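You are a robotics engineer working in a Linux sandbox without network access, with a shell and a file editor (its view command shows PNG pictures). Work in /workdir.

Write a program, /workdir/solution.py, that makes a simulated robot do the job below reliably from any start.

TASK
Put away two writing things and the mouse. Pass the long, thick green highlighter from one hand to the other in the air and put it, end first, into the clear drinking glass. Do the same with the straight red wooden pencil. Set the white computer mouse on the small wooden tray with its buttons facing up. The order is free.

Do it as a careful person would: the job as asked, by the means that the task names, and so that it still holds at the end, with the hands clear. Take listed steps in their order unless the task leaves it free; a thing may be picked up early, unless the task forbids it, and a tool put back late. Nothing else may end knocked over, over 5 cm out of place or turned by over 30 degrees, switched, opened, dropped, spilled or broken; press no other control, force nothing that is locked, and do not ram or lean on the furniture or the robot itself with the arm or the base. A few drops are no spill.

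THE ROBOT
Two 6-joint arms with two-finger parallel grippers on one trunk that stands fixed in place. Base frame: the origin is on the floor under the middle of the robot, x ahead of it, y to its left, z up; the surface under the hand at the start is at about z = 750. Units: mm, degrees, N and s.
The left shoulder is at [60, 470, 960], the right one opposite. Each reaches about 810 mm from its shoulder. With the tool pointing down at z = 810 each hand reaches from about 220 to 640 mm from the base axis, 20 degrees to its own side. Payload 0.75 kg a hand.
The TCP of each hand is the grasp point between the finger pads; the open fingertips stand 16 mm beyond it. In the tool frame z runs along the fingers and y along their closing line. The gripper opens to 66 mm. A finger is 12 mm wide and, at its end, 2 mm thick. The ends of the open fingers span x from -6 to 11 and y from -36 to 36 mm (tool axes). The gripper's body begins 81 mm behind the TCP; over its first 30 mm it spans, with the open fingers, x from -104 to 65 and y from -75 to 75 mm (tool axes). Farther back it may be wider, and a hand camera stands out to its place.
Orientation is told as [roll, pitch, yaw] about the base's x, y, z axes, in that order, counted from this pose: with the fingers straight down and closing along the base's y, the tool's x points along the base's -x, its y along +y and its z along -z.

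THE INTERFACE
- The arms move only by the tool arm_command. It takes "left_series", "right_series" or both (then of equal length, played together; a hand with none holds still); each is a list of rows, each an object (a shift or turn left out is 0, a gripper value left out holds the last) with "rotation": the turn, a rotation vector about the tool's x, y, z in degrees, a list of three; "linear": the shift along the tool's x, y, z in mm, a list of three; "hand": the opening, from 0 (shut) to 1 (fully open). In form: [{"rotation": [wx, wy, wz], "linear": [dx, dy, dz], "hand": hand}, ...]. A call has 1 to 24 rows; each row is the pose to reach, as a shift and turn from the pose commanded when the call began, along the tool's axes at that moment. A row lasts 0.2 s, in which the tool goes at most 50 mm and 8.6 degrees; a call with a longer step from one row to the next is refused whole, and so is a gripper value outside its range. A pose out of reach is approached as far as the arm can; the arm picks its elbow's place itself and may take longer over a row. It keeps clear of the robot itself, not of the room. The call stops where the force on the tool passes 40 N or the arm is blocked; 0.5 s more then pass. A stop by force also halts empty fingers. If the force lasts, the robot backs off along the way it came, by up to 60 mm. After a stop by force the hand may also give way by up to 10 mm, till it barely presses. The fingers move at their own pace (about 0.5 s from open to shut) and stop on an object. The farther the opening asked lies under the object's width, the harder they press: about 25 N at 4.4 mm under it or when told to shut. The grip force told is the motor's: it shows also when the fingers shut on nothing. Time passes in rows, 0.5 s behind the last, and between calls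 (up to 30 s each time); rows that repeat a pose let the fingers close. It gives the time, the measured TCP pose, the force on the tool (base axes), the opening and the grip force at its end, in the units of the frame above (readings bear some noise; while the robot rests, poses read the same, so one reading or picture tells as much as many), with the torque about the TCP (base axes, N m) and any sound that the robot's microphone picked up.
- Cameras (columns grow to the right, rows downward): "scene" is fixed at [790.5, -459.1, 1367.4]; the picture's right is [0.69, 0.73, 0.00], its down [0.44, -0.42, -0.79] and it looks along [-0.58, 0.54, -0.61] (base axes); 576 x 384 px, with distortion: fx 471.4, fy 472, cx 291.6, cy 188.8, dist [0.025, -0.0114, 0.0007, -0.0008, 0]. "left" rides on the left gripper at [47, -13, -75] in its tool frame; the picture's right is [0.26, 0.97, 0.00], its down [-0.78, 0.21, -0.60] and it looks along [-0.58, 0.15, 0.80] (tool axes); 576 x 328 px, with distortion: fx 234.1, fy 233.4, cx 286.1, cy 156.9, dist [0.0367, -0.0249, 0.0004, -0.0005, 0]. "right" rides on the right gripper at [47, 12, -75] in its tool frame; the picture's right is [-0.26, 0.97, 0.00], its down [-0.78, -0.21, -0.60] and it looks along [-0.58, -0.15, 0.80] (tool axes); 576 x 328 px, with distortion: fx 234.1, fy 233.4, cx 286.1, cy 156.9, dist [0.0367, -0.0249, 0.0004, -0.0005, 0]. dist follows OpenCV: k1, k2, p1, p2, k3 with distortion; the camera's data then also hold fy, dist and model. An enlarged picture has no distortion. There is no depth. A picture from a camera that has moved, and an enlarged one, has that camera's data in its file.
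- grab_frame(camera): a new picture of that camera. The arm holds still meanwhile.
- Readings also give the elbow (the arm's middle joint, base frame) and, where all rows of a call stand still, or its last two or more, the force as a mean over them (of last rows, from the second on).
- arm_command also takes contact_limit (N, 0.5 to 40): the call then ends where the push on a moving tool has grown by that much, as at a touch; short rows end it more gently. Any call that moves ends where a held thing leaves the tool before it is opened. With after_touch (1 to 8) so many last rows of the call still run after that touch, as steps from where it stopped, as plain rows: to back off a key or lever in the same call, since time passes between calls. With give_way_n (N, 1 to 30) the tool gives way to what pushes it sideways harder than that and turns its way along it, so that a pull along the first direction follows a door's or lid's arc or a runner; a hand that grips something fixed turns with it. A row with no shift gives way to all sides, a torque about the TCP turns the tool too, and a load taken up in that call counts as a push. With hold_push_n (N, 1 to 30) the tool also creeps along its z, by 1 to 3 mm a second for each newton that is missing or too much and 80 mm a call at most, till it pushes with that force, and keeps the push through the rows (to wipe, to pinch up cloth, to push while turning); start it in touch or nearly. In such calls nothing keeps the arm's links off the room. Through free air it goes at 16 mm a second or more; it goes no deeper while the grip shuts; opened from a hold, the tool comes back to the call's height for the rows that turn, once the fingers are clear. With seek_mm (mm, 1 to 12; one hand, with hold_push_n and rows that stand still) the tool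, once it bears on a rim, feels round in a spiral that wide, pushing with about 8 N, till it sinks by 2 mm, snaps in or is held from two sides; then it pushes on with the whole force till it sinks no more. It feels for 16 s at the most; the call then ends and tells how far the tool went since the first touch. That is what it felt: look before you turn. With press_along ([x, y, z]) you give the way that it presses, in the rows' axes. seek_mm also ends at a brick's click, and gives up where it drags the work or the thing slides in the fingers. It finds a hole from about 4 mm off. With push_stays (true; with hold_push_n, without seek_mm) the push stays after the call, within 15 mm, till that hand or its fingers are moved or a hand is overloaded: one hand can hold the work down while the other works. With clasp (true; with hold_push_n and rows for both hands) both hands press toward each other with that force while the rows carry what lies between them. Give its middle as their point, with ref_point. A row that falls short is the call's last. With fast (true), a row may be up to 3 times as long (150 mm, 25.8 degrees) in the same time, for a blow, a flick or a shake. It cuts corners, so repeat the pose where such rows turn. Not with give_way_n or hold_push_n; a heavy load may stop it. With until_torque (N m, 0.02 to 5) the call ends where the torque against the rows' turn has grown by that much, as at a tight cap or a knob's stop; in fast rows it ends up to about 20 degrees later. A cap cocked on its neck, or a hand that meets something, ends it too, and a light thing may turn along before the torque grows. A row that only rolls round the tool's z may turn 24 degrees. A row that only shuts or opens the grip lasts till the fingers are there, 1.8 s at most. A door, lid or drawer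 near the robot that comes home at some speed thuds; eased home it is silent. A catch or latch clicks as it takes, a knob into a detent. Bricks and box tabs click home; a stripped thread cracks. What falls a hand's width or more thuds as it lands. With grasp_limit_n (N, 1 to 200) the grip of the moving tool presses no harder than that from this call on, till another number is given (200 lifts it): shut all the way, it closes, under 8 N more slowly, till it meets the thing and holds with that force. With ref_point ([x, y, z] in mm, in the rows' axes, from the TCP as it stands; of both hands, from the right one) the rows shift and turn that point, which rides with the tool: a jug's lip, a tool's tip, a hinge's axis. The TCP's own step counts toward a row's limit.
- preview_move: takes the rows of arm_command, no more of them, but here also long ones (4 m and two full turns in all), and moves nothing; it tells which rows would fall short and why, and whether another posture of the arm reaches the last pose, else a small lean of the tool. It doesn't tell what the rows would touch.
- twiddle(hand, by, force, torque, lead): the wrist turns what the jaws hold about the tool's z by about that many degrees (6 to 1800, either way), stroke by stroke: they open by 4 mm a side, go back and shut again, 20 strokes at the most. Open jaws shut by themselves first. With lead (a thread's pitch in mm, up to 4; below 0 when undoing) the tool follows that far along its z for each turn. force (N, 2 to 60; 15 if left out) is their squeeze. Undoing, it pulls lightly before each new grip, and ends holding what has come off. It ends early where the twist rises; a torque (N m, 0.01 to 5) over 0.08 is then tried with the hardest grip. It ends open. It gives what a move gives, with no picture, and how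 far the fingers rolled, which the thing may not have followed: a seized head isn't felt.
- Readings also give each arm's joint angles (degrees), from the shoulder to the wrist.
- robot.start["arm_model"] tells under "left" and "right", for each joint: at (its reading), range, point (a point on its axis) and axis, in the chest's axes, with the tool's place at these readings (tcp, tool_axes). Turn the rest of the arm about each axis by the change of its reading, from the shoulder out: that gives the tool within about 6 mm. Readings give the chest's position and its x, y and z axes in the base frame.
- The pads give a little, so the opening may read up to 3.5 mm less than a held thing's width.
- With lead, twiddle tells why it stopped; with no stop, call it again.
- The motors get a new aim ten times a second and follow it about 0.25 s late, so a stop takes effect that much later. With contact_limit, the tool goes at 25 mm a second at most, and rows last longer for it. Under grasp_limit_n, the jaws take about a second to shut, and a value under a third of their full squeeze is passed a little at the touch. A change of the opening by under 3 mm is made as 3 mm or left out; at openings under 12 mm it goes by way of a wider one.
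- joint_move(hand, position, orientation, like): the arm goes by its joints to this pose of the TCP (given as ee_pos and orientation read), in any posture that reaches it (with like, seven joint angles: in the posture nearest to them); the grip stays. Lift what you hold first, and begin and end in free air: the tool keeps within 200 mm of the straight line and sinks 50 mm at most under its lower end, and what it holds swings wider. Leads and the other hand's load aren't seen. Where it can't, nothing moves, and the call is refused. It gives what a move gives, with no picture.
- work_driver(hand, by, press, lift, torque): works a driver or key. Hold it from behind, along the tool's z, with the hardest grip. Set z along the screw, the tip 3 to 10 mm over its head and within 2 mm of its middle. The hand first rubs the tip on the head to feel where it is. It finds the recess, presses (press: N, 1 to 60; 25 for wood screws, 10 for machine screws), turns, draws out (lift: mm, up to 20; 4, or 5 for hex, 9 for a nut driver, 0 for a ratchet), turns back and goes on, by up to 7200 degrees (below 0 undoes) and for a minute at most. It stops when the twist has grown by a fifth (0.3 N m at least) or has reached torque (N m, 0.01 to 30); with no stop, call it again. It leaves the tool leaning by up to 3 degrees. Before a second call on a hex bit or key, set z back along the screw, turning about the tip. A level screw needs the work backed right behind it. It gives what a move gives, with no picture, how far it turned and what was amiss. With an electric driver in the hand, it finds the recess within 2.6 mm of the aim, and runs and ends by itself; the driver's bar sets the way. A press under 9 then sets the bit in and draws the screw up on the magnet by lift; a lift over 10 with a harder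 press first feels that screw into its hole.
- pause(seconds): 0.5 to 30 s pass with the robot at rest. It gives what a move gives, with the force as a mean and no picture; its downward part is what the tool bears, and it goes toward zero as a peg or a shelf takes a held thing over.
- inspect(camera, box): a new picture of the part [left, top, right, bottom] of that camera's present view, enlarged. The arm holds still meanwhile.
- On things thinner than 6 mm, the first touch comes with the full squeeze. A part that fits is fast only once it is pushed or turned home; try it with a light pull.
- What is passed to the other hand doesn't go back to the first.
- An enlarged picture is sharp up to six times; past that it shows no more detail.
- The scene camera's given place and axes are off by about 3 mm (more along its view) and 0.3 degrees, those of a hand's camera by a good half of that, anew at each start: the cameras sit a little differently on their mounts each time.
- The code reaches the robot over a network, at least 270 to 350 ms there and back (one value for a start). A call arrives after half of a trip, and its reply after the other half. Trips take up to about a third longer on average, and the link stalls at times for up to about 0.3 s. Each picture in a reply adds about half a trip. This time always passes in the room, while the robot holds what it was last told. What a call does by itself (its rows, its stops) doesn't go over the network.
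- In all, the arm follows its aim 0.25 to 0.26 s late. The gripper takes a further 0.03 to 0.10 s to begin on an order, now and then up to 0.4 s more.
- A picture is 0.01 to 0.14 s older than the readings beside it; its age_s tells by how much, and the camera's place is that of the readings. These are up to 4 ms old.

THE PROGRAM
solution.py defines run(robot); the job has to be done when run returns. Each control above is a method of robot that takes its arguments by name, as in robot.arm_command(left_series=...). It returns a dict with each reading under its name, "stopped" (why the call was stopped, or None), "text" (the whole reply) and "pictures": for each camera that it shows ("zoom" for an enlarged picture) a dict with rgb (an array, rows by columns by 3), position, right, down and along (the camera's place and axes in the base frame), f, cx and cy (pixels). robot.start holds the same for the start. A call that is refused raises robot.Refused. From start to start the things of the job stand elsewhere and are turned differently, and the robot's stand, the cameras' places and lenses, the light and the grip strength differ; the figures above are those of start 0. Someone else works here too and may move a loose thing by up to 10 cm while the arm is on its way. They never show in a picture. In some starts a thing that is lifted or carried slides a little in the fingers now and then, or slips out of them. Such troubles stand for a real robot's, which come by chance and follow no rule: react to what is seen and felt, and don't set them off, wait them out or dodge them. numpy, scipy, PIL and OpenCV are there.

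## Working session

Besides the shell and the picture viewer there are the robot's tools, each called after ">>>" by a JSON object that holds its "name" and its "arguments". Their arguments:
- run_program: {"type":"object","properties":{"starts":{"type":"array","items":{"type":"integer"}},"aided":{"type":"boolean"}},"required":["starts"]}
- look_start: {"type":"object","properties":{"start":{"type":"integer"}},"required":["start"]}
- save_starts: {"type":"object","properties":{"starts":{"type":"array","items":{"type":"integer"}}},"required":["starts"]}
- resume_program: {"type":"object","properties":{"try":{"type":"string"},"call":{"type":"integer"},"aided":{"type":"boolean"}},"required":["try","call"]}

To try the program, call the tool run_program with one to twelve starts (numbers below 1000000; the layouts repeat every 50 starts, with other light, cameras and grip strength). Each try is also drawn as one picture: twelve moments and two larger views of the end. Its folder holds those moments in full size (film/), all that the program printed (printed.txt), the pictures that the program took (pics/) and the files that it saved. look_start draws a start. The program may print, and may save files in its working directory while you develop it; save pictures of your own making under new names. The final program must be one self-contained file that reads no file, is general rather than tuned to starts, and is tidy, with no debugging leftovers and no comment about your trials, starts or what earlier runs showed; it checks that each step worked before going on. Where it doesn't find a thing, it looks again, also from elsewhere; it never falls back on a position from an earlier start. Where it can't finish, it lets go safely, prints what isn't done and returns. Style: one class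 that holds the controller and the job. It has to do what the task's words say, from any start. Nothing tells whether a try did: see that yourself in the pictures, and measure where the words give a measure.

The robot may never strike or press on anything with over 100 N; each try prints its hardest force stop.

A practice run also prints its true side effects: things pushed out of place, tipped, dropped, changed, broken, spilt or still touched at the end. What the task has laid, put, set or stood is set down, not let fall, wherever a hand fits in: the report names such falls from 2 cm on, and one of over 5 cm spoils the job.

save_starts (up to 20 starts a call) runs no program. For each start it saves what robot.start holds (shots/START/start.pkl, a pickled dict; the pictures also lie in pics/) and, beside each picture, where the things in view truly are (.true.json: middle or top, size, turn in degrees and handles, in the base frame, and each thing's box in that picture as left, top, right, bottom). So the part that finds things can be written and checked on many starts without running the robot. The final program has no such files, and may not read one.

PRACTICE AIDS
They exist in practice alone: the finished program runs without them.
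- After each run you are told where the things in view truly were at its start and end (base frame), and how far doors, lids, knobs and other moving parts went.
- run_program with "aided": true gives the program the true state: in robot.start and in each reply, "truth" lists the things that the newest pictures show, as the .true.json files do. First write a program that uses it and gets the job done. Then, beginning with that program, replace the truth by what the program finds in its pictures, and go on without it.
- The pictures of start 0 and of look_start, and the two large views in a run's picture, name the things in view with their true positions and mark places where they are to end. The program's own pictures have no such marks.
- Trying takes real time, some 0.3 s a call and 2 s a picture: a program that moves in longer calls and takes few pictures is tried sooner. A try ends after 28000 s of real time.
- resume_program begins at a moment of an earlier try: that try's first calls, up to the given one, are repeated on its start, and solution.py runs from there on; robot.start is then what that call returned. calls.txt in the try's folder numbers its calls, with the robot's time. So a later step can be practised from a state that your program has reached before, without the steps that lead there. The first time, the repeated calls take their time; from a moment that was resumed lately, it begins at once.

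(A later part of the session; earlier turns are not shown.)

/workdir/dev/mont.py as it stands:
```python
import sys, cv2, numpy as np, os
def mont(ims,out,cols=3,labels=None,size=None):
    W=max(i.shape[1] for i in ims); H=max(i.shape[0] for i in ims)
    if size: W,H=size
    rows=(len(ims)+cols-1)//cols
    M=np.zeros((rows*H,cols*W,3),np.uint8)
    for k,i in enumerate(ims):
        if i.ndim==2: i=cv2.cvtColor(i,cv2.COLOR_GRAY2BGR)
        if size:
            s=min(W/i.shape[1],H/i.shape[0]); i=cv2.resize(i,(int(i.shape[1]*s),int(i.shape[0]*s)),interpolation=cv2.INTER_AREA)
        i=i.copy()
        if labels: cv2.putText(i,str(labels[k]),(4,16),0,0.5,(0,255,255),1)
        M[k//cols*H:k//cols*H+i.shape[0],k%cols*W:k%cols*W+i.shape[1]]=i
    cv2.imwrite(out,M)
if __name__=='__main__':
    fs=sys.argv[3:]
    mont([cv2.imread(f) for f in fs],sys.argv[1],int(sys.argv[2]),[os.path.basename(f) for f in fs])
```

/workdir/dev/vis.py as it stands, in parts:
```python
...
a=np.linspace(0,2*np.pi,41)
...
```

```bash
cd /workdir; ls; ls dev runs; cat dev/lib.py; cat dev/vis.py
```

```text
dev
pics
runs
shots
solution.py
start0
dev:
a.png
b.png
base.py
cal.pkl
err0.pkl
err4.pkl
fr2.py
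fric.py
kin.py
lib.py
m0.png
m18.png
m9.png
mont.py
ortho.py
summ.py
t1.py
t2.py
t3.py
t4.py
t5.py
t6.py
t7.py
vis.py

runs:
003_start0
004_start0
004_start4
005_start0
006_start0
007_start1
007_start2
007_start3
007_start5
007_start6
007_start7
import numpy as np, cv2, pickle, time
from scipy.spatial.transform import Rotation as Rot
R0 = np.diag([-1.0, 1.0, -1.0])
def rpy_to_R(o): return Rot.from_euler('xyz', o, degrees=True).as_matrix() @ R0
def R_to_rpy(R): return Rot.from_matrix(R @ R0).as_euler('xyz', degrees=True)
def rv(v): return Rot.from_rotvec(np.radians(v)).as_matrix()
def project(pic, P):
    P=np.atleast_2d(P)-pic['position']
    x=P@pic['right']/(P@pic['along']); y=P@pic['down']/(P@pic['along'])
    d=pic.get('dist')
    if d is not None:
        r2=x*x+y*y; k=1+d[0]*r2+d[1]*r2*r2+d[4]*r2**3
        x,y=x*k+2*d[2]*x*y+d[3]*(r2+2*x*x), y*k+d[2]*(r2+2*y*y)+2*d[3]*x*y
    return np.c_[x*pic['f']+pic['cx'], y*pic.get('fy',pic['f'])+pic['cy']]
class X:
    def __init__(s, robot):
        s.r=robot; s.now=robot.start; s.log=[('start',robot.start)]
    def rec(s, tag, rep):
        s.log.append((tag,rep))
        if 'left_ee_pos' in rep: s.now=rep
        return rep
    def pose(s,h): return np.array(s.now[h+'_ee_pos']), rpy_to_R(s.now[h+'_orientation'])
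    def move(s,h,p,R,hand=None,step=35,turn=7,**kw):
        p0,Ra=s.pose(h)
        d=Ra.T@(np.array(p)-p0); w=np.degrees(Rot.from_matrix(Ra.T@R).as_rotvec())
        n=int(max(1,np.ceil(np.linalg.norm(d)/step),np.ceil(np.linalg.norm(w)/turn)))
        if n>24:
            s.move(h,p0+Ra@d/2,Ra@rv(w/2),hand,step,turn,**kw); return s.move(h,p,R,hand,step,turn,**kw)
        rows=[dict(linear=list(d*k/n),rotation=list(w*k/n)) for k in range(1,n+1)]
        if hand is not None:
            for r in rows: r['hand']=hand
        rep=s.rec('move',s.r.arm_command(**{h+'_series':rows},**kw))
        p1,R1=s.pose(h)
        print('move',h,np.round(p),'err',np.round(p1-p,1),np.round(np.degrees(Rot.from_matrix(R1@R.T).as_rotvec()),1),'F',rep[h+'_ft_force'],'w',rep[h+'_grip_width'],'t',rep['time'],rep['stopped'],list(rep['pictures']))
        return rep
    def save(s): pickle.dump(s.log,open('log.pkl','wb'))

J=[0,1,3,4,5,6]
class Arm:
    def __init__(s,start,h):
        m=start['arm_model'][h]; C=np.array(start['chest axes']).T; c=np.array(start['chest position'])
        s.at=np.array(m['at'])[J]; s.rng=np.array(m['range'])[J]
        s.pt=np.array(m['point'])[J]@C.T+c; s.ax=np.array(m['axis'])[J]@C.T; s.ax/=np.linalg.norm(s.ax,axis=1)[:,None]
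        s.tcp=C@np.array(m['tcp'])+c; s.R=Rot.from_matrix(C@np.array(m['tool_axes']).T).as_matrix()
    def fk(s,q,jac=False):
        R=np.eye(3); t=np.zeros(3); A=[];P=[]
        for i in range(6):
            A.append(R@s.ax[i]); P.append(R@s.pt[i]+t)
            Ri=cv2.Rodrigues(s.ax[i]*np.radians(q[i]-s.at[i]))[0]
            t=t+R@(s.pt[i]-Ri@s.pt[i]); R=R@Ri
        p=R@s.tcp+t
        if jac:
            A=np.array(A);P=np.array(P)
            return p,R@s.R,np.vstack([np.cross(A,p-P).T,A.T])
        return p,R@s.R
    def ik(s,p,R,q):
        q=np.array(q,float)
        for _ in range(40):
            p1,R1,Jm=s.fk(q,True)
            e=np.r_[p-p1,200*Rot.from_matrix(R@R1.T).as_rotvec()]
            if np.abs(e).max()<.01: break
            Jm=Jm.copy();Jm[3:]*=200
            d=np.linalg.solve(Jm.T@Jm+4*np.eye(6),Jm.T@e)
            d*=min(1,.3/np.abs(d).max())
            q=np.clip(q+np.degrees(d),s.rng[:,0],s.rng[:,1])
        return q,np.linalg.norm(e)

class Y(X):
    def __init__(s,robot):
        super().__init__(robot); s.cmd={}; s.arm={h:Arm(robot.start,h) for h in ('left','right')}
    def q(s,h): return np.array(s.now[h+'_joint angles'])[J]
    def jm(s,h,p,R):
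        rep=s.r.joint_move(hand=h,position=[float(a) for a in p],orientation=[float(a) for a in R_to_rpy(R)],like=s.now[h+'_joint angles'])
        s.cmd[h]=(np.array(p,float),R); rep['cmd']=dict(s.cmd); rep['h']=h; s.rec('jm',rep)
    def go(s,h,p,R,step=35,turn=7,hold=0,hand=None,**kw):
        p0,Ra=s.cmd[h]; p=np.array(p,float)
        d=Ra.T@(p-p0); w=np.degrees(Rot.from_matrix(Ra.T@R).as_rotvec())
        n=int(max(1,np.ceil(np.linalg.norm(d)/step),np.ceil(np.linalg.norm(w)/turn)))
        if n+hold>24:
            s.go(h,p0+Ra@d/2,Ra@rv(w/2),step,turn); return s.go(h,p,R,step,turn,hold,hand,**kw)
        rows=[dict(linear=list(d*min(k,n)/n),rotation=list(w*min(k,n)/n)) for k in range(1,n+1+hold)]
        if hand is not None:
            for r in rows: r['hand']=hand
        rep=s.r.arm_command(**{h+'_series':rows},**kw)
        s.cmd[h]=(p,R); rep['cmd']=dict(s.cmd); rep['h']=h
        if rep['stopped']: print(rep['stopped'])
        return s.rec('go',rep)
    def pic(s,h):
        rep=s.r.grab_frame(camera=h); rep['at']=s.now; s.log.append(('pic',rep))
    def pause(s,t,h):
        rep=s.r.pause(seconds=t); rep['cmd']=dict(s.cmd); rep['h']=h; s.rec('pause',rep)
import sys; sys.path.insert(0,'/workdir/dev')
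from lib import *
from mont import mont
np.set_printoptions(suppress=True,precision=2,linewidth=200)
def rotm(v): return cv2.Rodrigues(np.radians(np.asarray(v,float)))[0]
class View:
    def __init__(s,pic,white=None):
        rgb=pic['rgb']; s.f=np.array([pic['f'],pic.get('fy',pic['f'])]); s.c=np.array([pic['cx'],pic['cy']])
        if 'dist' in pic:
            K=np.array([[s.f[0],0,s.c[0]],[0,s.f[1],s.c[1]],[0,0,1]])
            mx,my=cv2.initUndistortRectifyMap(K,np.array(pic['dist']),None,K,rgb.shape[1::-1],cv2.CV_32FC1)
            rgb=cv2.remap(rgb,mx,my,cv2.INTER_CUBIC,borderMode=cv2.BORDER_REPLICATE)
        s.rgb=rgb; s.pos=np.array(pic['position'],float)
        s.R=Rot.from_matrix(np.c_[pic['right'],pic['down'],pic['along']]).as_matrix()
        im=cv2.GaussianBlur(rgb.astype(np.float32),(0,0),.7)
        g=im.mean(2); br=im[(g>np.percentile(g,70))]
        w=np.median(br,0); im=im/w
        R,G,B=im.transpose(2,0,1)
        s.m={'green':(G-R)/(G+R+.3)*3,'red':(R-G)/(R+G+.3)*2,'brown':(R-B)/(R+B+.3)*3,'light':np.log(im.mean(2)+.08)}
        s.m['dark']=-s.m['light']
        s.valid=np.ones(g.shape,np.float32)
    def proj(s,P):
        Q=(P-s.pos)@s.R
        return Q[...,:2]/np.maximum(Q[...,2:],5)*s.f+s.c
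def ring(x,r,n=16):
    a=np.arange(n)*2*np.pi/n
    return np.c_[np.full(n,x),r*np.cos(a),r*np.sin(a)]
def box(l,w,z0,z1): return np.array([[x,y,z] for x in(-l/2,l/2) for y in(-w/2,w/2) for z in(z0,z1)],float)
a=np.linspace(0,2*np.pi,41)
SH={'highlighter':[('hull','green',np.vstack([ring(-53,8),ring(57,8.4),ring(61,6)]))],
    'pencil':[('hull','red',np.vstack([ring(-63.5,3.8),ring(69,3.8)]))],
    'wooden tray':[('hull','brown',box(120,80,-6,6))],
    'cassette':[('hull','dark',box(100,64,-6,6))],
    'drinking glass':[('line','dark',np.c_[39*np.cos(a),39*np.sin(a),a*0+45.5])]}
def outline(v,kind,P,gap=4,maxn=80):
    uv=v.proj(P)
    if kind=='hull':
        if (((P-v.pos)@v.R[:,2])<10).any(): return None
        i=cv2.convexHull(uv.astype(np.float32),returnPoints=False)[:,0]; i=np.r_[i,i[0]]
        P=P[i];uv=uv[i]
    elif kind=='edge' or kind=='line':
        ok=((P-v.pos)@v.R[:,2])>30; P=P[ok];uv=uv[ok]
        if len(P)<2: return None
    d=np.diff(uv,axis=0); L=np.linalg.norm(d,axis=1)+1e-9; S=np.r_[0,np.cumsum(L)]
    t=np.arange(gap/2,min(S[-1],6000),gap); k=np.clip(np.searchsorted(S,t)-1,0,len(L)-1)
    X=P[k]+(P[k+1]-P[k])*((t-S[k])/L[k])[:,None]
    n=np.c_[d[k,1],-d[k,0]]/L[k,None]
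    u=v.proj(X); H,W=v.valid.shape
    ok=(u[:,0]>2)&(u[:,0]<W-3)&(u[:,1]>2)&(u[:,1]<H-3)
    X=X[ok];n=n[ok]
    if len(X)>maxn: j=np.linspace(0,len(X)-1,maxn).astype(int);X=X[j];n=n[j]
    return (X,n) if len(X) else None
def profiles(v,kind,name,u,n,r,sig):
    t=np.arange(-r-6,r+6.1,.5)
    tg=np.c_[-n[:,1],n[:,0]]
    def smp(m,o): 
        xy=(u[:,None]+t[None,:,None]*n[:,None]+o*tg[:,None]).astype(np.float32)
        return cv2.remap(m,xy[...,0],xy[...,1],cv2.INTER_LINEAR,borderMode=cv2.BORDER_REPLICATE)
    p=sum(smp(v.m[name],o) for o in(-1.3,0,1.3))/3
    from scipy.ndimage import gaussian_filter1d as gf, minimum_filter1d as mf
    if kind=='line':
        p=gf(p,sig,axis=1); k=int(4+2*sig)
        resp=np.zeros_like(p); resp[:,k:-k]=np.minimum(p[:,k:-k]-p[:,:-2*k],p[:,k:-k]-p[:,2*k:])*2.5
    else: resp=-gf(p,2*sig,axis=1,order=1)*(2*sig+2)*2.5
    resp=np.tanh(np.maximum(resp,0)*1.5)*(mf(smp(v.valid,0),7,axis=1)>.9)
    return resp[:,12:-12].astype(np.float32)
def fit(v,parts,pivot,sd,x0=None,rounds=((30,2.5),(12,1.5),(5,1),(3,.8),(3,.8)),rng=np.random.default_rng(0)):
    """move the camera by x (shift, turn about pivot)"""
    pos0,R0_=v.pos.copy(),v.R.copy(); x=np.zeros(6) if x0 is None else np.array(x0,float); sd=np.array(sd,float)
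    def setx(x): D=rotm(x[3:]); v.R=D@R0_; v.pos=D@(pos0-pivot)+pivot+x[:3]
    for it,(r,sig) in enumerate(rounds):
        setx(x); Xs=[];Ns=[];Rs=[]
        for kind,name,P in parts:
            o=outline(v,kind,P)
            if o is None: continue
            Xs.append(o[0]);Ns.append(o[1]);Rs.append(profiles(v,kind,name,v.proj(o[0]),o[1],r,sig))
        X=np.vstack(Xs);N=np.vstack(Ns);Rp=np.vstack(Rs); u=v.proj(X)
        Jm=np.zeros((len(X),6))
        for k in range(6):
            e=np.zeros(6);e[k]=.05;setx(x+e);Jm[:,k]=((v.proj(X)-u)*N).sum(1)/.05
        C=np.linalg.inv(np.diag(1/sd**2)+Jm.T@Jm/len(X)/(r/4)**2); Lc=np.linalg.cholesky(C)
        d=np.zeros(6); idx=np.arange(len(X))
        for sc in (1,1,.5,.5,.25,.12):
            D=d+np.vstack([np.zeros(6),rng.normal(size=(1500,6))@Lc.T*sc])
            k=np.clip(np.rint((D@Jm.T+r)*2).astype(int),0,Rp.shape[1]-1)
            S=Rp[idx,k].sum(1)-.5*(((x+D)/sd)**2).sum(1)
            d=D[S.argmax()]
        t=np.arange(Rp.shape[1])/2-r
        for _ in range(5):
            w=Rp**3*np.exp(-.5*((t-(Jm@d)[:,None])/(1.5*sig))**2)
            m=(w*t).sum(1)/(w.sum(1)+1e-9); ww=w.max(1)**(1/3)
            H=Jm.T@(Jm*ww[:,None])/2+np.diag(1/sd**2)
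            d=np.linalg.solve(H,Jm.T@(ww*m)/2-x/sd**2)
        x=x+d
    setx(x)
    return x,np.sqrt(np.diag(np.linalg.inv(H))),(ww>.3).sum(),len(X),(X,ww)
def world(truth):
    parts=[]
    for t in truth:
        if t['name'] in SH:
            c=np.array(t['centre']); c[2]=np.mean(t['foot_top_z'])
            for k,n,P in SH[t['name']]: parts.append((k,n,P@rotm([0,0,t['yaw']]).T+c))
    return parts
def draw(v,X,ww=None):
    im=v.rgb[:,:,::-1].copy()
    for i,u in enumerate(v.proj(X)):
        cv2.circle(im,(int(u[0]*8),int(u[1]*8)),7,(0,255,0) if ww is None or ww[i]>.3 else (0,0,255),-1,cv2.LINE_AA,3)
    return im
```

```bash
cd /workdir; cat solution.py; cat dev/t5.py; cat dev/mont.py; cat shots/0/pics/000_scene.true.json | head -c 2500
```

```text
import numpy as np, cv2, pickle, time
from scipy.spatial.transform import Rotation as Rot
R0 = np.diag([-1.0, 1.0, -1.0])
def rpy_to_R(o): return Rot.from_euler('xyz', o, degrees=True).as_matrix() @ R0
def R_to_rpy(R): return Rot.from_matrix(R @ R0).as_euler('xyz', degrees=True)
def rv(v): return Rot.from_rotvec(np.radians(v)).as_matrix()
def project(pic, P):
    P=np.atleast_2d(P)-pic['position']
    x=P@pic['right']/(P@pic['along']); y=P@pic['down']/(P@pic['along'])
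    d=pic.get('dist')
    if d is not None:
        r2=x*x+y*y; k=1+d[0]*r2+d[1]*r2*r2+d[4]*r2**3
        x,y=x*k+2*d[2]*x*y+d[3]*(r2+2*x*x), y*k+d[2]*(r2+2*y*y)+2*d[3]*x*y
    return np.c_[x*pic['f']+pic['cx'], y*pic.get('fy',pic['f'])+pic['cy']]
class X:
    def __init__(s, robot):
        s.r=robot; s.now=robot.start; s.log=[('start',robot.start)]
    def rec(s, tag, rep):
        s.log.append((tag,rep))
        if 'left_ee_pos' in rep: s.now=rep
        return rep
    def pose(s,h): return np.array(s.now[h+'_ee_pos']), rpy_to_R(s.now[h+'_orientation'])
    def move(s,h,p,R,hand=None,step=35,turn=7,**kw):
        p0,Ra=s.pose(h)
        d=Ra.T@(np.array(p)-p0); w=np.degrees(Rot.from_matrix(Ra.T@R).as_rotvec())
        n=int(max(1,np.ceil(np.linalg.norm(d)/step),np.ceil(np.linalg.norm(w)/turn)))
        if n>24:
            s.move(h,p0+Ra@d/2,Ra@rv(w/2),hand,step,turn,**kw); return s.move(h,p,R,hand,step,turn,**kw)
        rows=[dict(linear=list(d*k/n),rotation=list(w*k/n)) for k in range(1,n+1)]
        if hand is not None:
            for r in rows: r['hand']=hand
        rep=s.rec('move',s.r.arm_command(**{h+'_series':rows},**kw))
        p1,R1=s.pose(h)
        print('move',h,np.round(p),'err',np.round(p1-p,1),np.round(np.degrees(Rot.from_matrix(R1@R.T).as_rotvec()),1),'F',rep[h+'_ft_force'],'w',rep[h+'_grip_width'],'t',rep['time'],rep['stopped'],list(rep['pictures']))
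        return rep
    def save(s): pickle.dump(s.log,open('log.pkl','wb'))

J=[0,1,3,4,5,6]
class Arm:
    def __init__(s,start,h):
        m=start['arm_model'][h]; C=np.array(start['chest axes']).T; c=np.array(start['chest position'])
        s.at=np.array(m['at'])[J]; s.rng=np.array(m['range'])[J]
        s.pt=np.array(m['point'])[J]@C.T+c; s.ax=np.array(m['axis'])[J]@C.T; s.ax/=np.linalg.norm(s.ax,axis=1)[:,None]
        s.tcp=C@np.array(m['tcp'])+c; s.R=Rot.from_matrix(C@np.array(m['tool_axes']).T).as_matrix()
    def fk(s,q,jac=False):
        R=np.eye(3); t=np.zeros(3); A=[];P=[]
        for i in range(6):
            A.append(R@s.ax[i]); P.append(R@s.pt[i]+t)
            Ri=cv2.Rodrigues(s.ax[i]*np.radians(q[i]-s.at[i]))[0]
            t=t+R@(s.pt[i]-Ri@s.pt[i]); R=R@Ri
        p=R@s.tcp+t
        if jac:
            A=np.array(A);P=np.array(P)
            return p,R@s.R,np.vstack([np.cross(A,p-P).T,A.T])
        return p,R@s.R
    def ik(s,p,R,q):
        q=np.array(q,float)
        for _ in range(40):
            p1,R1,Jm=s.fk(q,True)
            e=np.r_[p-p1,200*Rot.from_matrix(R@R1.T).as_rotvec()]
            if np.abs(e).max()<.01: break
            Jm=Jm.copy();Jm[3:]*=200
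            d=np.linalg.solve(Jm.T@Jm+4*np.eye(6),Jm.T@e)
            d*=min(1,.3/np.abs(d).max())
            q=np.clip(q+np.degrees(d),s.rng[:,0],s.rng[:,1])
        return q,np.linalg.norm(e)

class Y(X):
    def __init__(s,robot):
        super().__init__(robot); s.cmd={}; s.arm={h:Arm(robot.start,h) for h in ('left','right')}
    def q(s,h): return np.array(s.now[h+'_joint angles'])[J]
    def jm(s,h,p,R):
        rep=s.r.joint_move(hand=h,position=[float(a) for a in p],orientation=[float(a) for a in R_to_rpy(R)],like=s.now[h+'_joint angles'])
        s.cmd[h]=(np.array(p,float),R); rep['cmd']=dict(s.cmd); rep['h']=h; s.rec('jm',rep)
    def go(s,h,p,R,step=35,turn=7,hold=0,hand=None,**kw):
        p0,Ra=s.cmd[h]; p=np.array(p,float)
        d=Ra.T@(p-p0); w=np.degrees(Rot.from_matrix(Ra.T@R).as_rotvec())
        n=int(max(1,np.ceil(np.linalg.norm(d)/step),np.ceil(np.linalg.norm(w)/turn)))
        if n+hold>24:
            s.go(h,p0+Ra@d/2,Ra@rv(w/2),step,turn); return s.go(h,p,R,step,turn,hold,hand,**kw)
        rows=[dict(linear=list(d*min(k,n)/n),rotation=list(w*min(k,n)/n)) for k in range(1,n+1+hold)]
        if hand is not None:
            for r in rows: r['hand']=hand
        rep=s.r.arm_command(**{h+'_series':rows},**kw)
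        s.cmd[h]=(p,R); rep['cmd']=dict(s.cmd); rep['h']=h
        if rep['stopped']: print(rep['stopped'])
        return s.rec('go',rep)
    def pic(s,h):
        rep=s.r.grab_frame(camera=h); rep['at']=s.now; s.log.append(('pic',rep))
    def pause(s,t,h):
        rep=s.r.pause(seconds=t); rep['cmd']=dict(s.cmd); rep['h']=h; s.rec('pause',rep)
def run(robot):
    x=Y(robot)
    park={'left':((300,440,1080),rpy_to_R([0,0,0])),'right':((300,-440,1080),rpy_to_R([0,0,0]))}
    for h in park: x.jm(h,*park[h])
    rep=robot.grab_frame(camera='scene'); x.log.append(('scene',rep)); sc=rep['pictures']['scene']
    T={t['name']:np.array(t['centre']) for t in robot.start['truth']+rep['truth']}
    names=['highlighter','pencil','drinking glass','computer mouse','wooden tray']
    for n in names:
        c=T[n]+[0,0,30*(n=='drinking glass')]; u,v=project(sc,c)[0]; r=110*sc['f']/np.linalg.norm(sc['position']-c)
        x.log.append(('zoom '+n,robot.inspect(camera='scene',box=[int(max(0,u-r)),int(max(0,v-r)),int(min(575,u+r)),int(min(383,v+r))])))
    for h,sg in (('right',-1),('left',1)):
        S=np.array([60,sg*470,750.]); near=sorted([T[n] for n in names],key=lambda p:np.linalg.norm(p-S))
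        A=np.mean(near[:4],0); A[2]=750; d=(A-S)/np.linalg.norm(A-S); az=np.degrees(np.arctan2(d[1],d[0]))
        for yaw,out,side,dist in [(-75,0,0,270),(-30,20,-18,300),(0,30,15,300),(0,-10,0,260),(30,0,-12,340),(75,10,12,280)]:
            R=rv([0,0,az])@rv([side*sg,-out,0])@rpy_to_R([0,0,yaw*sg])
            for back in range(0,300,20):
                p=A-d*back-R@(np.array([-.3,0,.95])*dist+[47,0,-75]); p[2]=max(p[2],900)
                q,e=x.arm[h].ik(p,R,x.q(h))
                if e<.1 and q[2]>35: break
            x.go(h,p,R); x.pause(.5,h); x.pic(h)
        x.go(h,*park[h])
    x.log.append(('scene',robot.grab_frame(camera='scene')))
    x.save()
from vis import *
from scipy.optimize import least_squares
def campose(a,q,x,cam,dirs=0):
    p,R,Jm=a.fk(q,True); g=(Jm[2]-(np.cross(Jm[3:].T,R[:,2]*120))[:,2])
    dq=x[:6].copy(); dq[1]-=x[12]*g[1]/500; dq[2]-=x[13]*g[2]/300; dq[4]-=x[14]*g[4]/80; dq[3]-=x[14]*g[3]/80
    dq+=dirs*x[15:21]
    p,R=a.fk(q+dq)
    return p+R@(cam[0]+x[6:9]), R@rotm(x[9:12])@cam[1]
res={}
for i in (0,4):
    out=pickle.load(open(f'dev/err{i}.pkl','rb')); st=pickle.load(open(f'shots/{i}/start.pkl','rb'))
    for h in ('right','left'):
        a=Arm(st,h); O=[o for o in out if o[0]==h and o[4]>100]
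        v=View(st['pictures'][h]); R=rpy_to_R(st[h+'_orientation']); cam=(R.T@(v.pos-st[h+'_ee_pos']),R.T@v.R)
        Q=[];Dr=[]
        for o in O:
            q=a.ik(np.array(o[1][h+'_ee_pos']),rpy_to_R(o[1][h+'_orientation']),np.array(o[1][h+'_joint angles'])[J])[0]; Q.append(q)
            qc=a.ik(*o[1]['cmd'][h],q)[0]; Dr.append(np.clip((qc-q-[0,-1.2,-.4,0,0,0])/[.2,1,.6,.3,.35,.3],-1,1))
        for name,sd in (('basic',[2,1,1,4,2,4]+[1.7]*3+[.2]*3+[1e-3]*3+[1e-3]*6),('sag',[2,1,1,4,2,4]+[1.7]*3+[.2]*3+[.5]*3+[1e-3]*6),('sag+play',[2,1,1,4,2,4]+[1.7]*3+[.2]*3+[.5]*3+[.3]*6)):
            def f(x,raw=False):
                r=[]
                for o,q,d in zip(O,Q,Dr):
                    p,R=campose(a,q,x,cam,d); w=Rot.from_matrix(o[7]@R.T).as_rotvec()
                    t=o[6]-p+np.cross(w,np.array(o[1][h+'_ee_pos'])-p)
                    e=np.r_[t,np.degrees(w)]; r.append(e if raw else e/(o[3]+[.3,.3,.3,.05,.05,.05]))
                return np.array(r) if raw else np.r_[np.ravel(r),x/sd]
            s=least_squares(f,np.zeros(21),loss='soft_l1',x_scale=sd)
            print(i,h,name,s.x[:6],s.x[6:9],s.x[9:12],s.x[12:15],s.x[15:],'rms',f(s.x,True).std(0),'cost %.0f'%s.cost)
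            if name=='sag': res[i,h]=(s.x,cam)
pickle.dump(res,open('dev/cal.pkl','wb'))
import sys, cv2, numpy as np, os
def mont(ims,out,cols=3,labels=None,size=None):
    W=max(i.shape[1] for i in ims); H=max(i.shape[0] for i in ims)
    if size: W,H=size
    rows=(len(ims)+cols-1)//cols
    M=np.zeros((rows*H,cols*W,3),np.uint8)
    for k,i in enumerate(ims):
        if i.ndim==2: i=cv2.cvtColor(i,cv2.COLOR_GRAY2BGR)
        if size:
            s=min(W/i.shape[1],H/i.shape[0]); i=cv2.resize(i,(int(i.shape[1]*s),int(i.shape[0]*s)),interpolation=cv2.INTER_AREA)
        i=i.copy()
        if labels: cv2.putText(i,str(labels[k]),(4,16),0,0.5,(0,255,255),1)
        M[k//cols*H:k//cols*H+i.shape[0],k%cols*W:k%cols*W+i.shape[1]]=i
    cv2.imwrite(out,M)
if __name__=='__main__':
    fs=sys.argv[3:]
    mont([cv2.imread(f) for f in fs],sys.argv[1],int(sys.argv[2]),[os.path.basename(f) for f in fs])
{"time_s": 0.0, "things": [{"name": "highlighter", "centre": [488.0, 143.0, 758.0], "size": [122.0, 17.0, 17.0], "yaw": -95.0, "tilt": 0, "foot_top_z": [750.0, 767.0], "box": [396, 221, 441, 257]}, {"name": "drinking glass", "centre": [486.0, 5.0, 796.0], "size": [80.0, 78.0, 92.0], "yaw": -67.0, "tilt": 0, "foot_top_z": [750.0, 842.0], "box": [348, 224, 400, 296]}, {"name": "pencil", "centre": [346.0, 182.0, 754.0], "size": [172.0, 8.0, 8.0], "yaw": 11.0, "tilt": 0, "foot_top_z": [750.0, 758.0], "box": [334, 181, 410, 213]}, {"name": "computer mouse", "centre": [313.0, 28.0, 761.0], "size": [58.0, 112.0, 21.0], "yaw": 44.0, "tilt": 0, "foot_top_z": [750.0, 771.0], "box": [292, 204, 322, 243]}, {"name": "wooden tray", "centre": [390.0, -161.0, 756.0], "size": [120.0, 80.0, 12.0], "yaw": 4.0, "tilt": 0, "foot_top_z": [750.0, 762.0], "box": [214, 265, 301, 338]}, {"name": "menu mouse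 button", "centre": [300.0, 61.0, 761.0], "handles": [[299.0, 60.0, 768.0]], "moves": "slides", "axis": [0.0, 0.0, -1.0], "now": -0.0, "shut_open": [0.0, 1.0], "box": [307, 203, 321, 217]}, {"name": "scroll wheel", "centre": [293.0, 48.0, 763.0], "moves": "turns", "axis": [0.72, 0.7, 0.0], "pivot": [293.0, 48.0, 763.0], "now": -0.0, "shut_open": [0.0, 360.0]}, {"name": "main mouse button", "centre": [281.0, 42.0, 761.0], "handles": [[281.0, 43.0, 768.0]], "moves": "slides", "axis": [0.0, 0.0, -1.0], "now": -0.0, "shut_open": [0.0, 1.0], "box": [292, 203, 307, 217]}, {"name": "cassette", "centre": [565.0, 200.0, 756.0], "size": [100.0, 64.0, 12.0], "yaw": -87.0, "tilt": 0, "foot_top_z": [750.0, 762.0], "box": [441, 222, 500, 271]}, {"name": "patch lead plug", "centre": [531.0, 307.0, 755.0], "size": [10.0, 10.0, 36.0], "yaw": -11.0, "tilt": 90, "foot_top_z": [750.0, 760.0], "box": [477, 206, 491, 215]}, {"name": "recorder stop key", "centre": [605.0, 326.0, 806.0], "handles": [[605.0, 326.0, 809.0]], "moves": "slides", "axis": [0.0, 0.0, -1.0], "now": -0.0, "shut_open": [0.0, 3.0], "box": [521, 197, 543, 212]}, {"name": "recorder forward key", "centre": [605.0, 353.0, 806.0], "handles": [[605.0, 353.0, 809.0]], "moves": "slides", "axis": [0.0, 0.0, -1.0], "now": -0.0, "shut_open": [0.0, 3.0], "box": [529, 191, 549, 205]}, {"name": "recorder rewind key", "centre": [605.0, 380.0, 806.0], "handles": [[605.0, 380.0, 809.0]], "moves": "slides", "axis": [0.0, 0.0, -1.0], "now": -0.0, "shut_open": [0.0, 3.0], "box": [535, 186, 555, 199]}, {"name": "recorder play key", "centre": [605.0, 4
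```

```bash
cd /workdir; ls runs/007_start1 runs/007_start1/pics | head -40; python3 - <<'E'
import sys; sys.path.insert(0,'dev')
from vis import *
ims=[];lab=[]
for s in (1,2):
    L=pickle.load(open(f'runs/007_start{s}/log.pkl','rb'))
    for t,r in L:
        if t=='scene' or t.startswith('zoom'):
            for k,p in r['pictures'].items():
                ims.append(p['rgb'][:,:,::-1]);lab.append(f'{s} {t} {p["rgb"].shape}')
    ims=ims[:-1];lab=lab[:-1]
mont(ims,'dev/a.png',4,lab,size=(480,360))
E
```

```text
runs/007_start1:
calls.txt
film
film.png
log.pkl
pics
printed.txt
solution.py

runs/007_start1/pics:
000_left.json
000_left.png
000_right.json
000_right.png
000_scene.json
000_scene.png
003_scene.json
003_scene.png
004_zoom.json
004_zoom.png
005_zoom.json
005_zoom.png
006_zoom.json
006_zoom.png
007_zoom.json
007_zoom.png
008_zoom.json
008_zoom.png
012_right.json
012_right.png
016_right.json
016_right.png
019_right.json
019_right.png
023_right.json
023_right.png
027_right.json
027_right.png
030_right.json
030_right.png
```

View /workdir/dev/a.png

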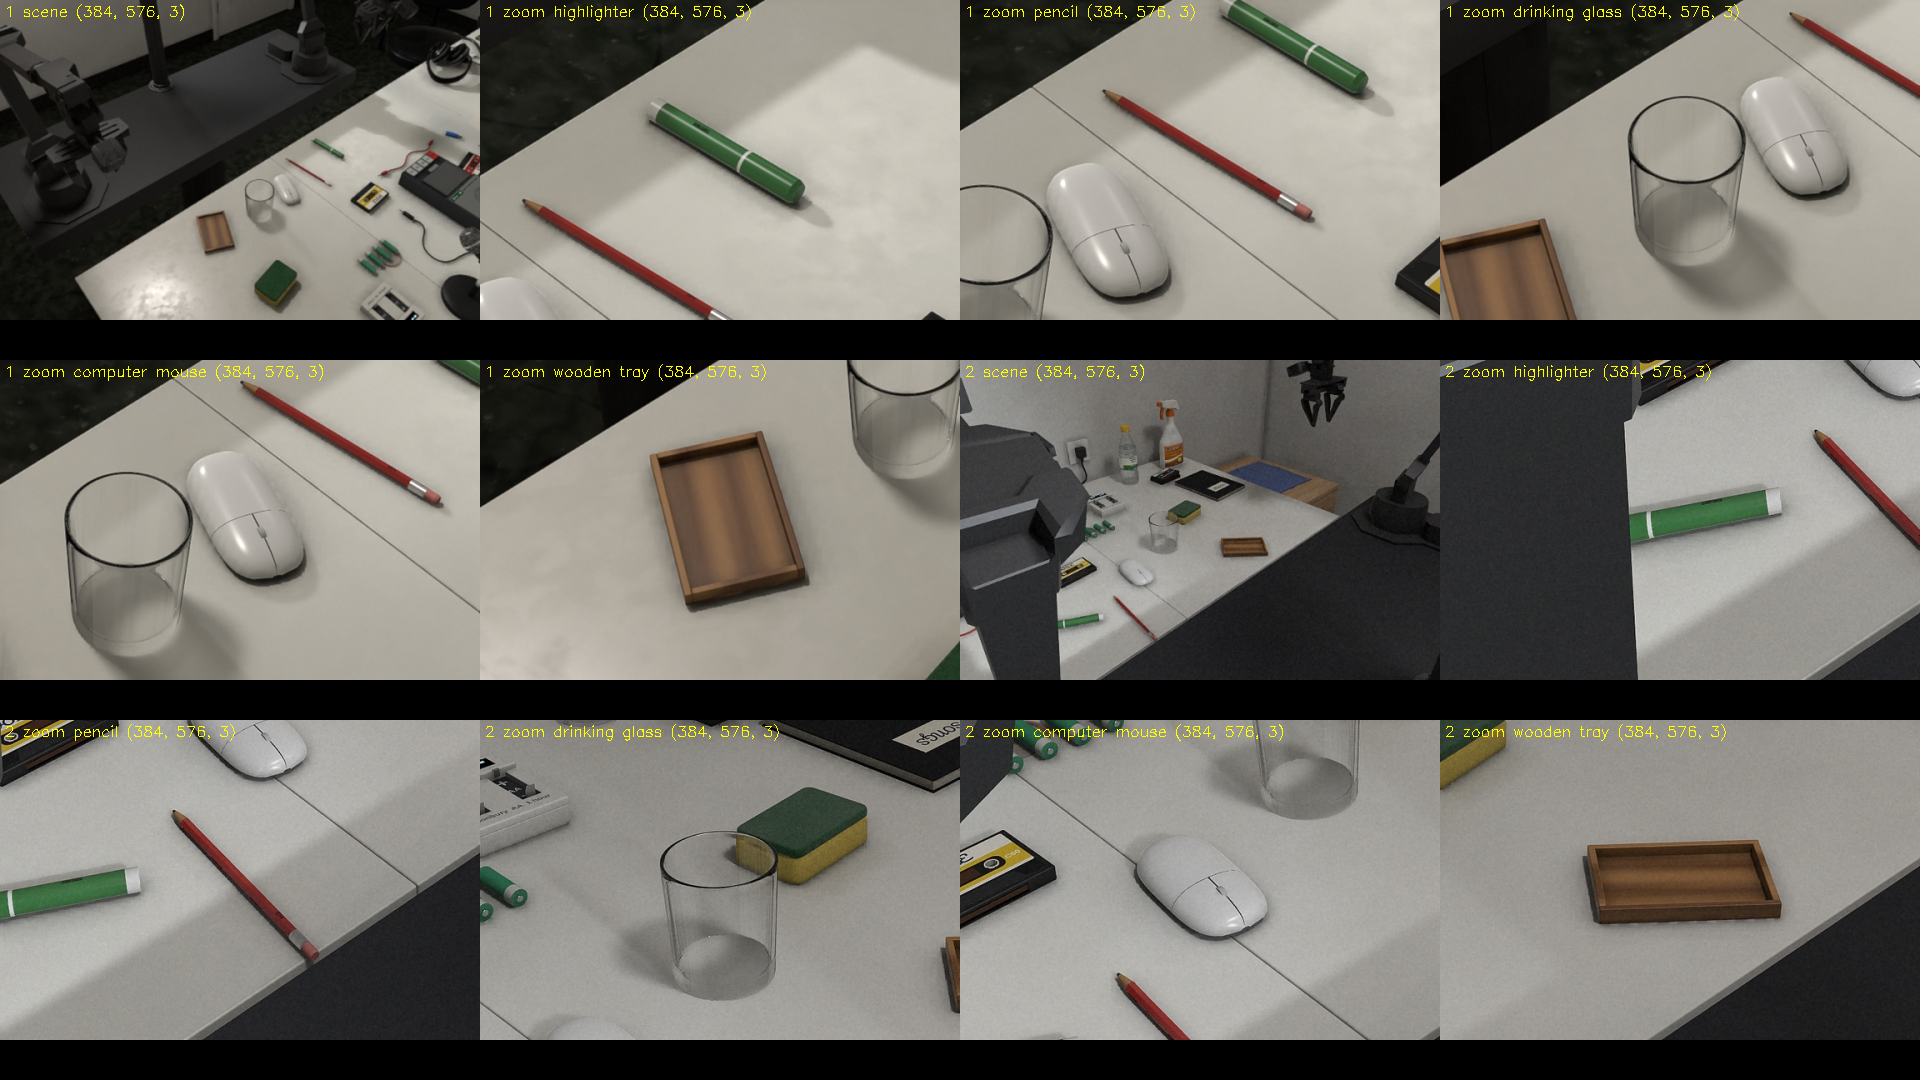

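```bash
cd /workdir; python3 - <<'E'
import sys; sys.path.insert(0,'dev')
from vis import *
ims=[];lab=[]
for s in (1,):
    L=pickle.load(open(f'runs/007_start{s}/log.pkl','rb'))
    for t,r in L:
        if t=='pic':
            for k,p in r['pictures'].items():
                ims.append(p['rgb'][:,:,::-1]);lab.append(f'{s} {k}')
mont(ims,'dev/a.png',3,lab)
for s in range(30):
    T=__import__('json').load(open(f'shots/{s}/pics/000_scene.true.json'))['things']
    for c in ('left','right'): T+=__import__('json').load(open(f'shots/{s}/pics/000_{c}.true.json'))['things']
    D={t['name']:t for t in T}
    st=pickle.load(open(f'shots/{s}/start.pkl','rb'))
    print(s,' '.join('%s(%d,%d,%d)'%(n[:2] if n[0] in 'hp' else n.split()[1][:2],*D[n]['centre'][:2],D[n]['yaw']) if n in D else '-' for n in ['highlighter','pencil','drinking glass','computer mouse','wooden tray']),np.round(st['pictures']['scene']['position']).astype(int), np.round(st['chest position']).astype(int))
E
```

```text
0 hi(488,143,-95) pe(346,182,11) gl(486,5,-67) mo(313,28,44) tr(390,-161,4) [ 790 -459 1367] [  0   0 960]
1 hi(346,266,4) pe(377,142,-174) gl(393,-76,66) mo(386,39,-112) tr(368,-214,155) [ 959 -612 1706] [  0   0 960]
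2 hi(402,285,62) pe(331,182,-4) gl(498,-43,159) mo(455,87,85) tr(341,-195,-131) [-232  521 1356] [  0   0 960]
3 hi(529,159,-67) pe(437,98,114) gl(566,-43,-140) mo(369,-75,12) tr(424,-246,-162) [ 745  306 1581] [  0   0 960]
4 hi(468,123,59) pe(408,163,-90) gl(512,-99,110) mo(299,16,68) tr(329,-159,-42) [ 858 -140 1497] [  0   0 960]
5 hi(448,79,-137) pe(311,240,116) gl(506,-60,-67) mo(350,-16,3) tr(438,-267,4) [ 794 -199 1657] [  0   0 960]
6 hi(500,137,-81) pe(377,206,-156) gl(531,-4,138) mo(367,-9,89) tr(432,-125,-176) [ 841  497 1347] [  0   0 960]
7 hi(491,195,151) pe(391,166,91) gl(552,0,-20) mo(418,-76,91) tr(411,-230,-52) [ 829  860 1557] [  0   0 960]
8 hi(478,310,-71) pe(356,202,129) gl(493,-2,-71) mo(372,-62,-167) tr(301,-220,-34) [ 604 -383 1648] [  0   0 960]
9 hi(524,177,84) pe(441,143,111) gl(535,-292,106) mo(512,-103,121) tr(396,-250,56) [ 735 -718 1868] [  0   0 960]
10 hi(520,218,113) pe(355,112,-149) gl(569,-147,179) mo(441,-30,-72) tr(456,-230,-79) [ 943  -70 1551] [  0   0 960]
11 hi(443,318,-131) pe(291,179,101) gl(486,-229,-177) mo(371,1,-20) tr(324,-243,-37) [ 683 -362 1619] [  0   0 960]
12 hi(430,281,-139) pe(344,122,-88) gl(480,-209,-68) mo(371,-37,134) tr(328,-231,-113) [ 757  424 1529] [  0   0 960]
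13 hi(472,371,120) pe(340,243,170) gl(483,-3,147) mo(343,113,-127) tr(339,-128,42) [ 956  -68 1475] [  0   0 960]
14 hi(454,330,143) pe(376,192,176) gl(489,-177,-8) mo(428,68,132) tr(350,-148,-32) [ 773 -478 1394] [  0   0 960]
15 hi(453,250,-4) pe(320,114,-115) gl(493,-58,-58) mo(310,-48,115) tr(400,-291,-74) [ 831 -344 1570] [  0   0 960]
16 hi(457,36,-149) pe(295,133,91) gl(460,-91,88) mo(282,-77,-162) tr(390,-228,80) [ 914 -257 1418] [  0   0 960]
17 hi(402,310,-97) pe(285,257,-84) gl(475,-184,-175) mo(452,49,101) tr(346,-72,-175) [ 855  766 1755] [  0   0 960]
18 hi(471,235,74) pe(309,104,-141) gl(413,-153,-5) mo(314,-151,167) tr(360,-276,-11) [ 791  450 1464] [  0   0 960]
19 hi(466,146,-50) pe(382,214,-96) gl(531,-215,-107) mo(397,-5,-143) tr(381,-269,148) [ 869  436 1447] [  0   0 960]
20 hi(447,237,-27) pe(277,283,104) gl(471,-56,110) mo(361,-5,0) tr(394,-281,-160) [ 925 -158 1559] [  0   0 960]
21 hi(375,181,96) pe(316,203,-101) gl(486,5,-12) mo(291,-14,13) tr(460,-198,-42) [ 866 -364 1497] [  0   0 960]
22 hi(490,137,-121) pe(418,308,44) gl(561,-29,148) mo(393,8,134) tr(403,-227,79) [ 512 -692 1368] [  0   0 960]
23 hi(487,255,101) pe(383,251,-122) gl(568,-115,53) mo(447,-18,-25) tr(481,-256,27) [ 919 -422 1493] [  0   0 960]
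24 hi(378,132,-99) pe(249,202,-135) gl(451,-45,93) mo(266,-76,-171) tr(263,-221,-28) [ 623 -333 1593] [  0   0 960]
25 hi(444,106,-165) pe(344,218,-150) gl(486,-135,-51) mo(409,0,45) tr(335,-312,139) [ 732 -382 1618] [  0   0 960]
26 hi(465,179,-30) pe(421,31,-35) gl(515,-126,-132) mo(377,-134,85) tr(415,-277,57) [ 798 -287 1617] [  0   0 960]
27 hi(487,197,-87) pe(377,292,40) gl(526,-110,-1) mo(377,78,-107) tr(373,-119,-131) [ 836 -338 1437] [  0   0 960]
28 hi(435,89,-124) pe(300,252,-52) gl(486,-246,92) mo(351,-67,-28) tr(308,-215,29) [ 750  193 1662] [  0   0 960]
29 hi(535,99,-15) pe(401,178,-130) gl(510,6,-63) mo(356,29,73) tr(438,-207,-103) [ 696  581 1387] [  0   0 960]
```

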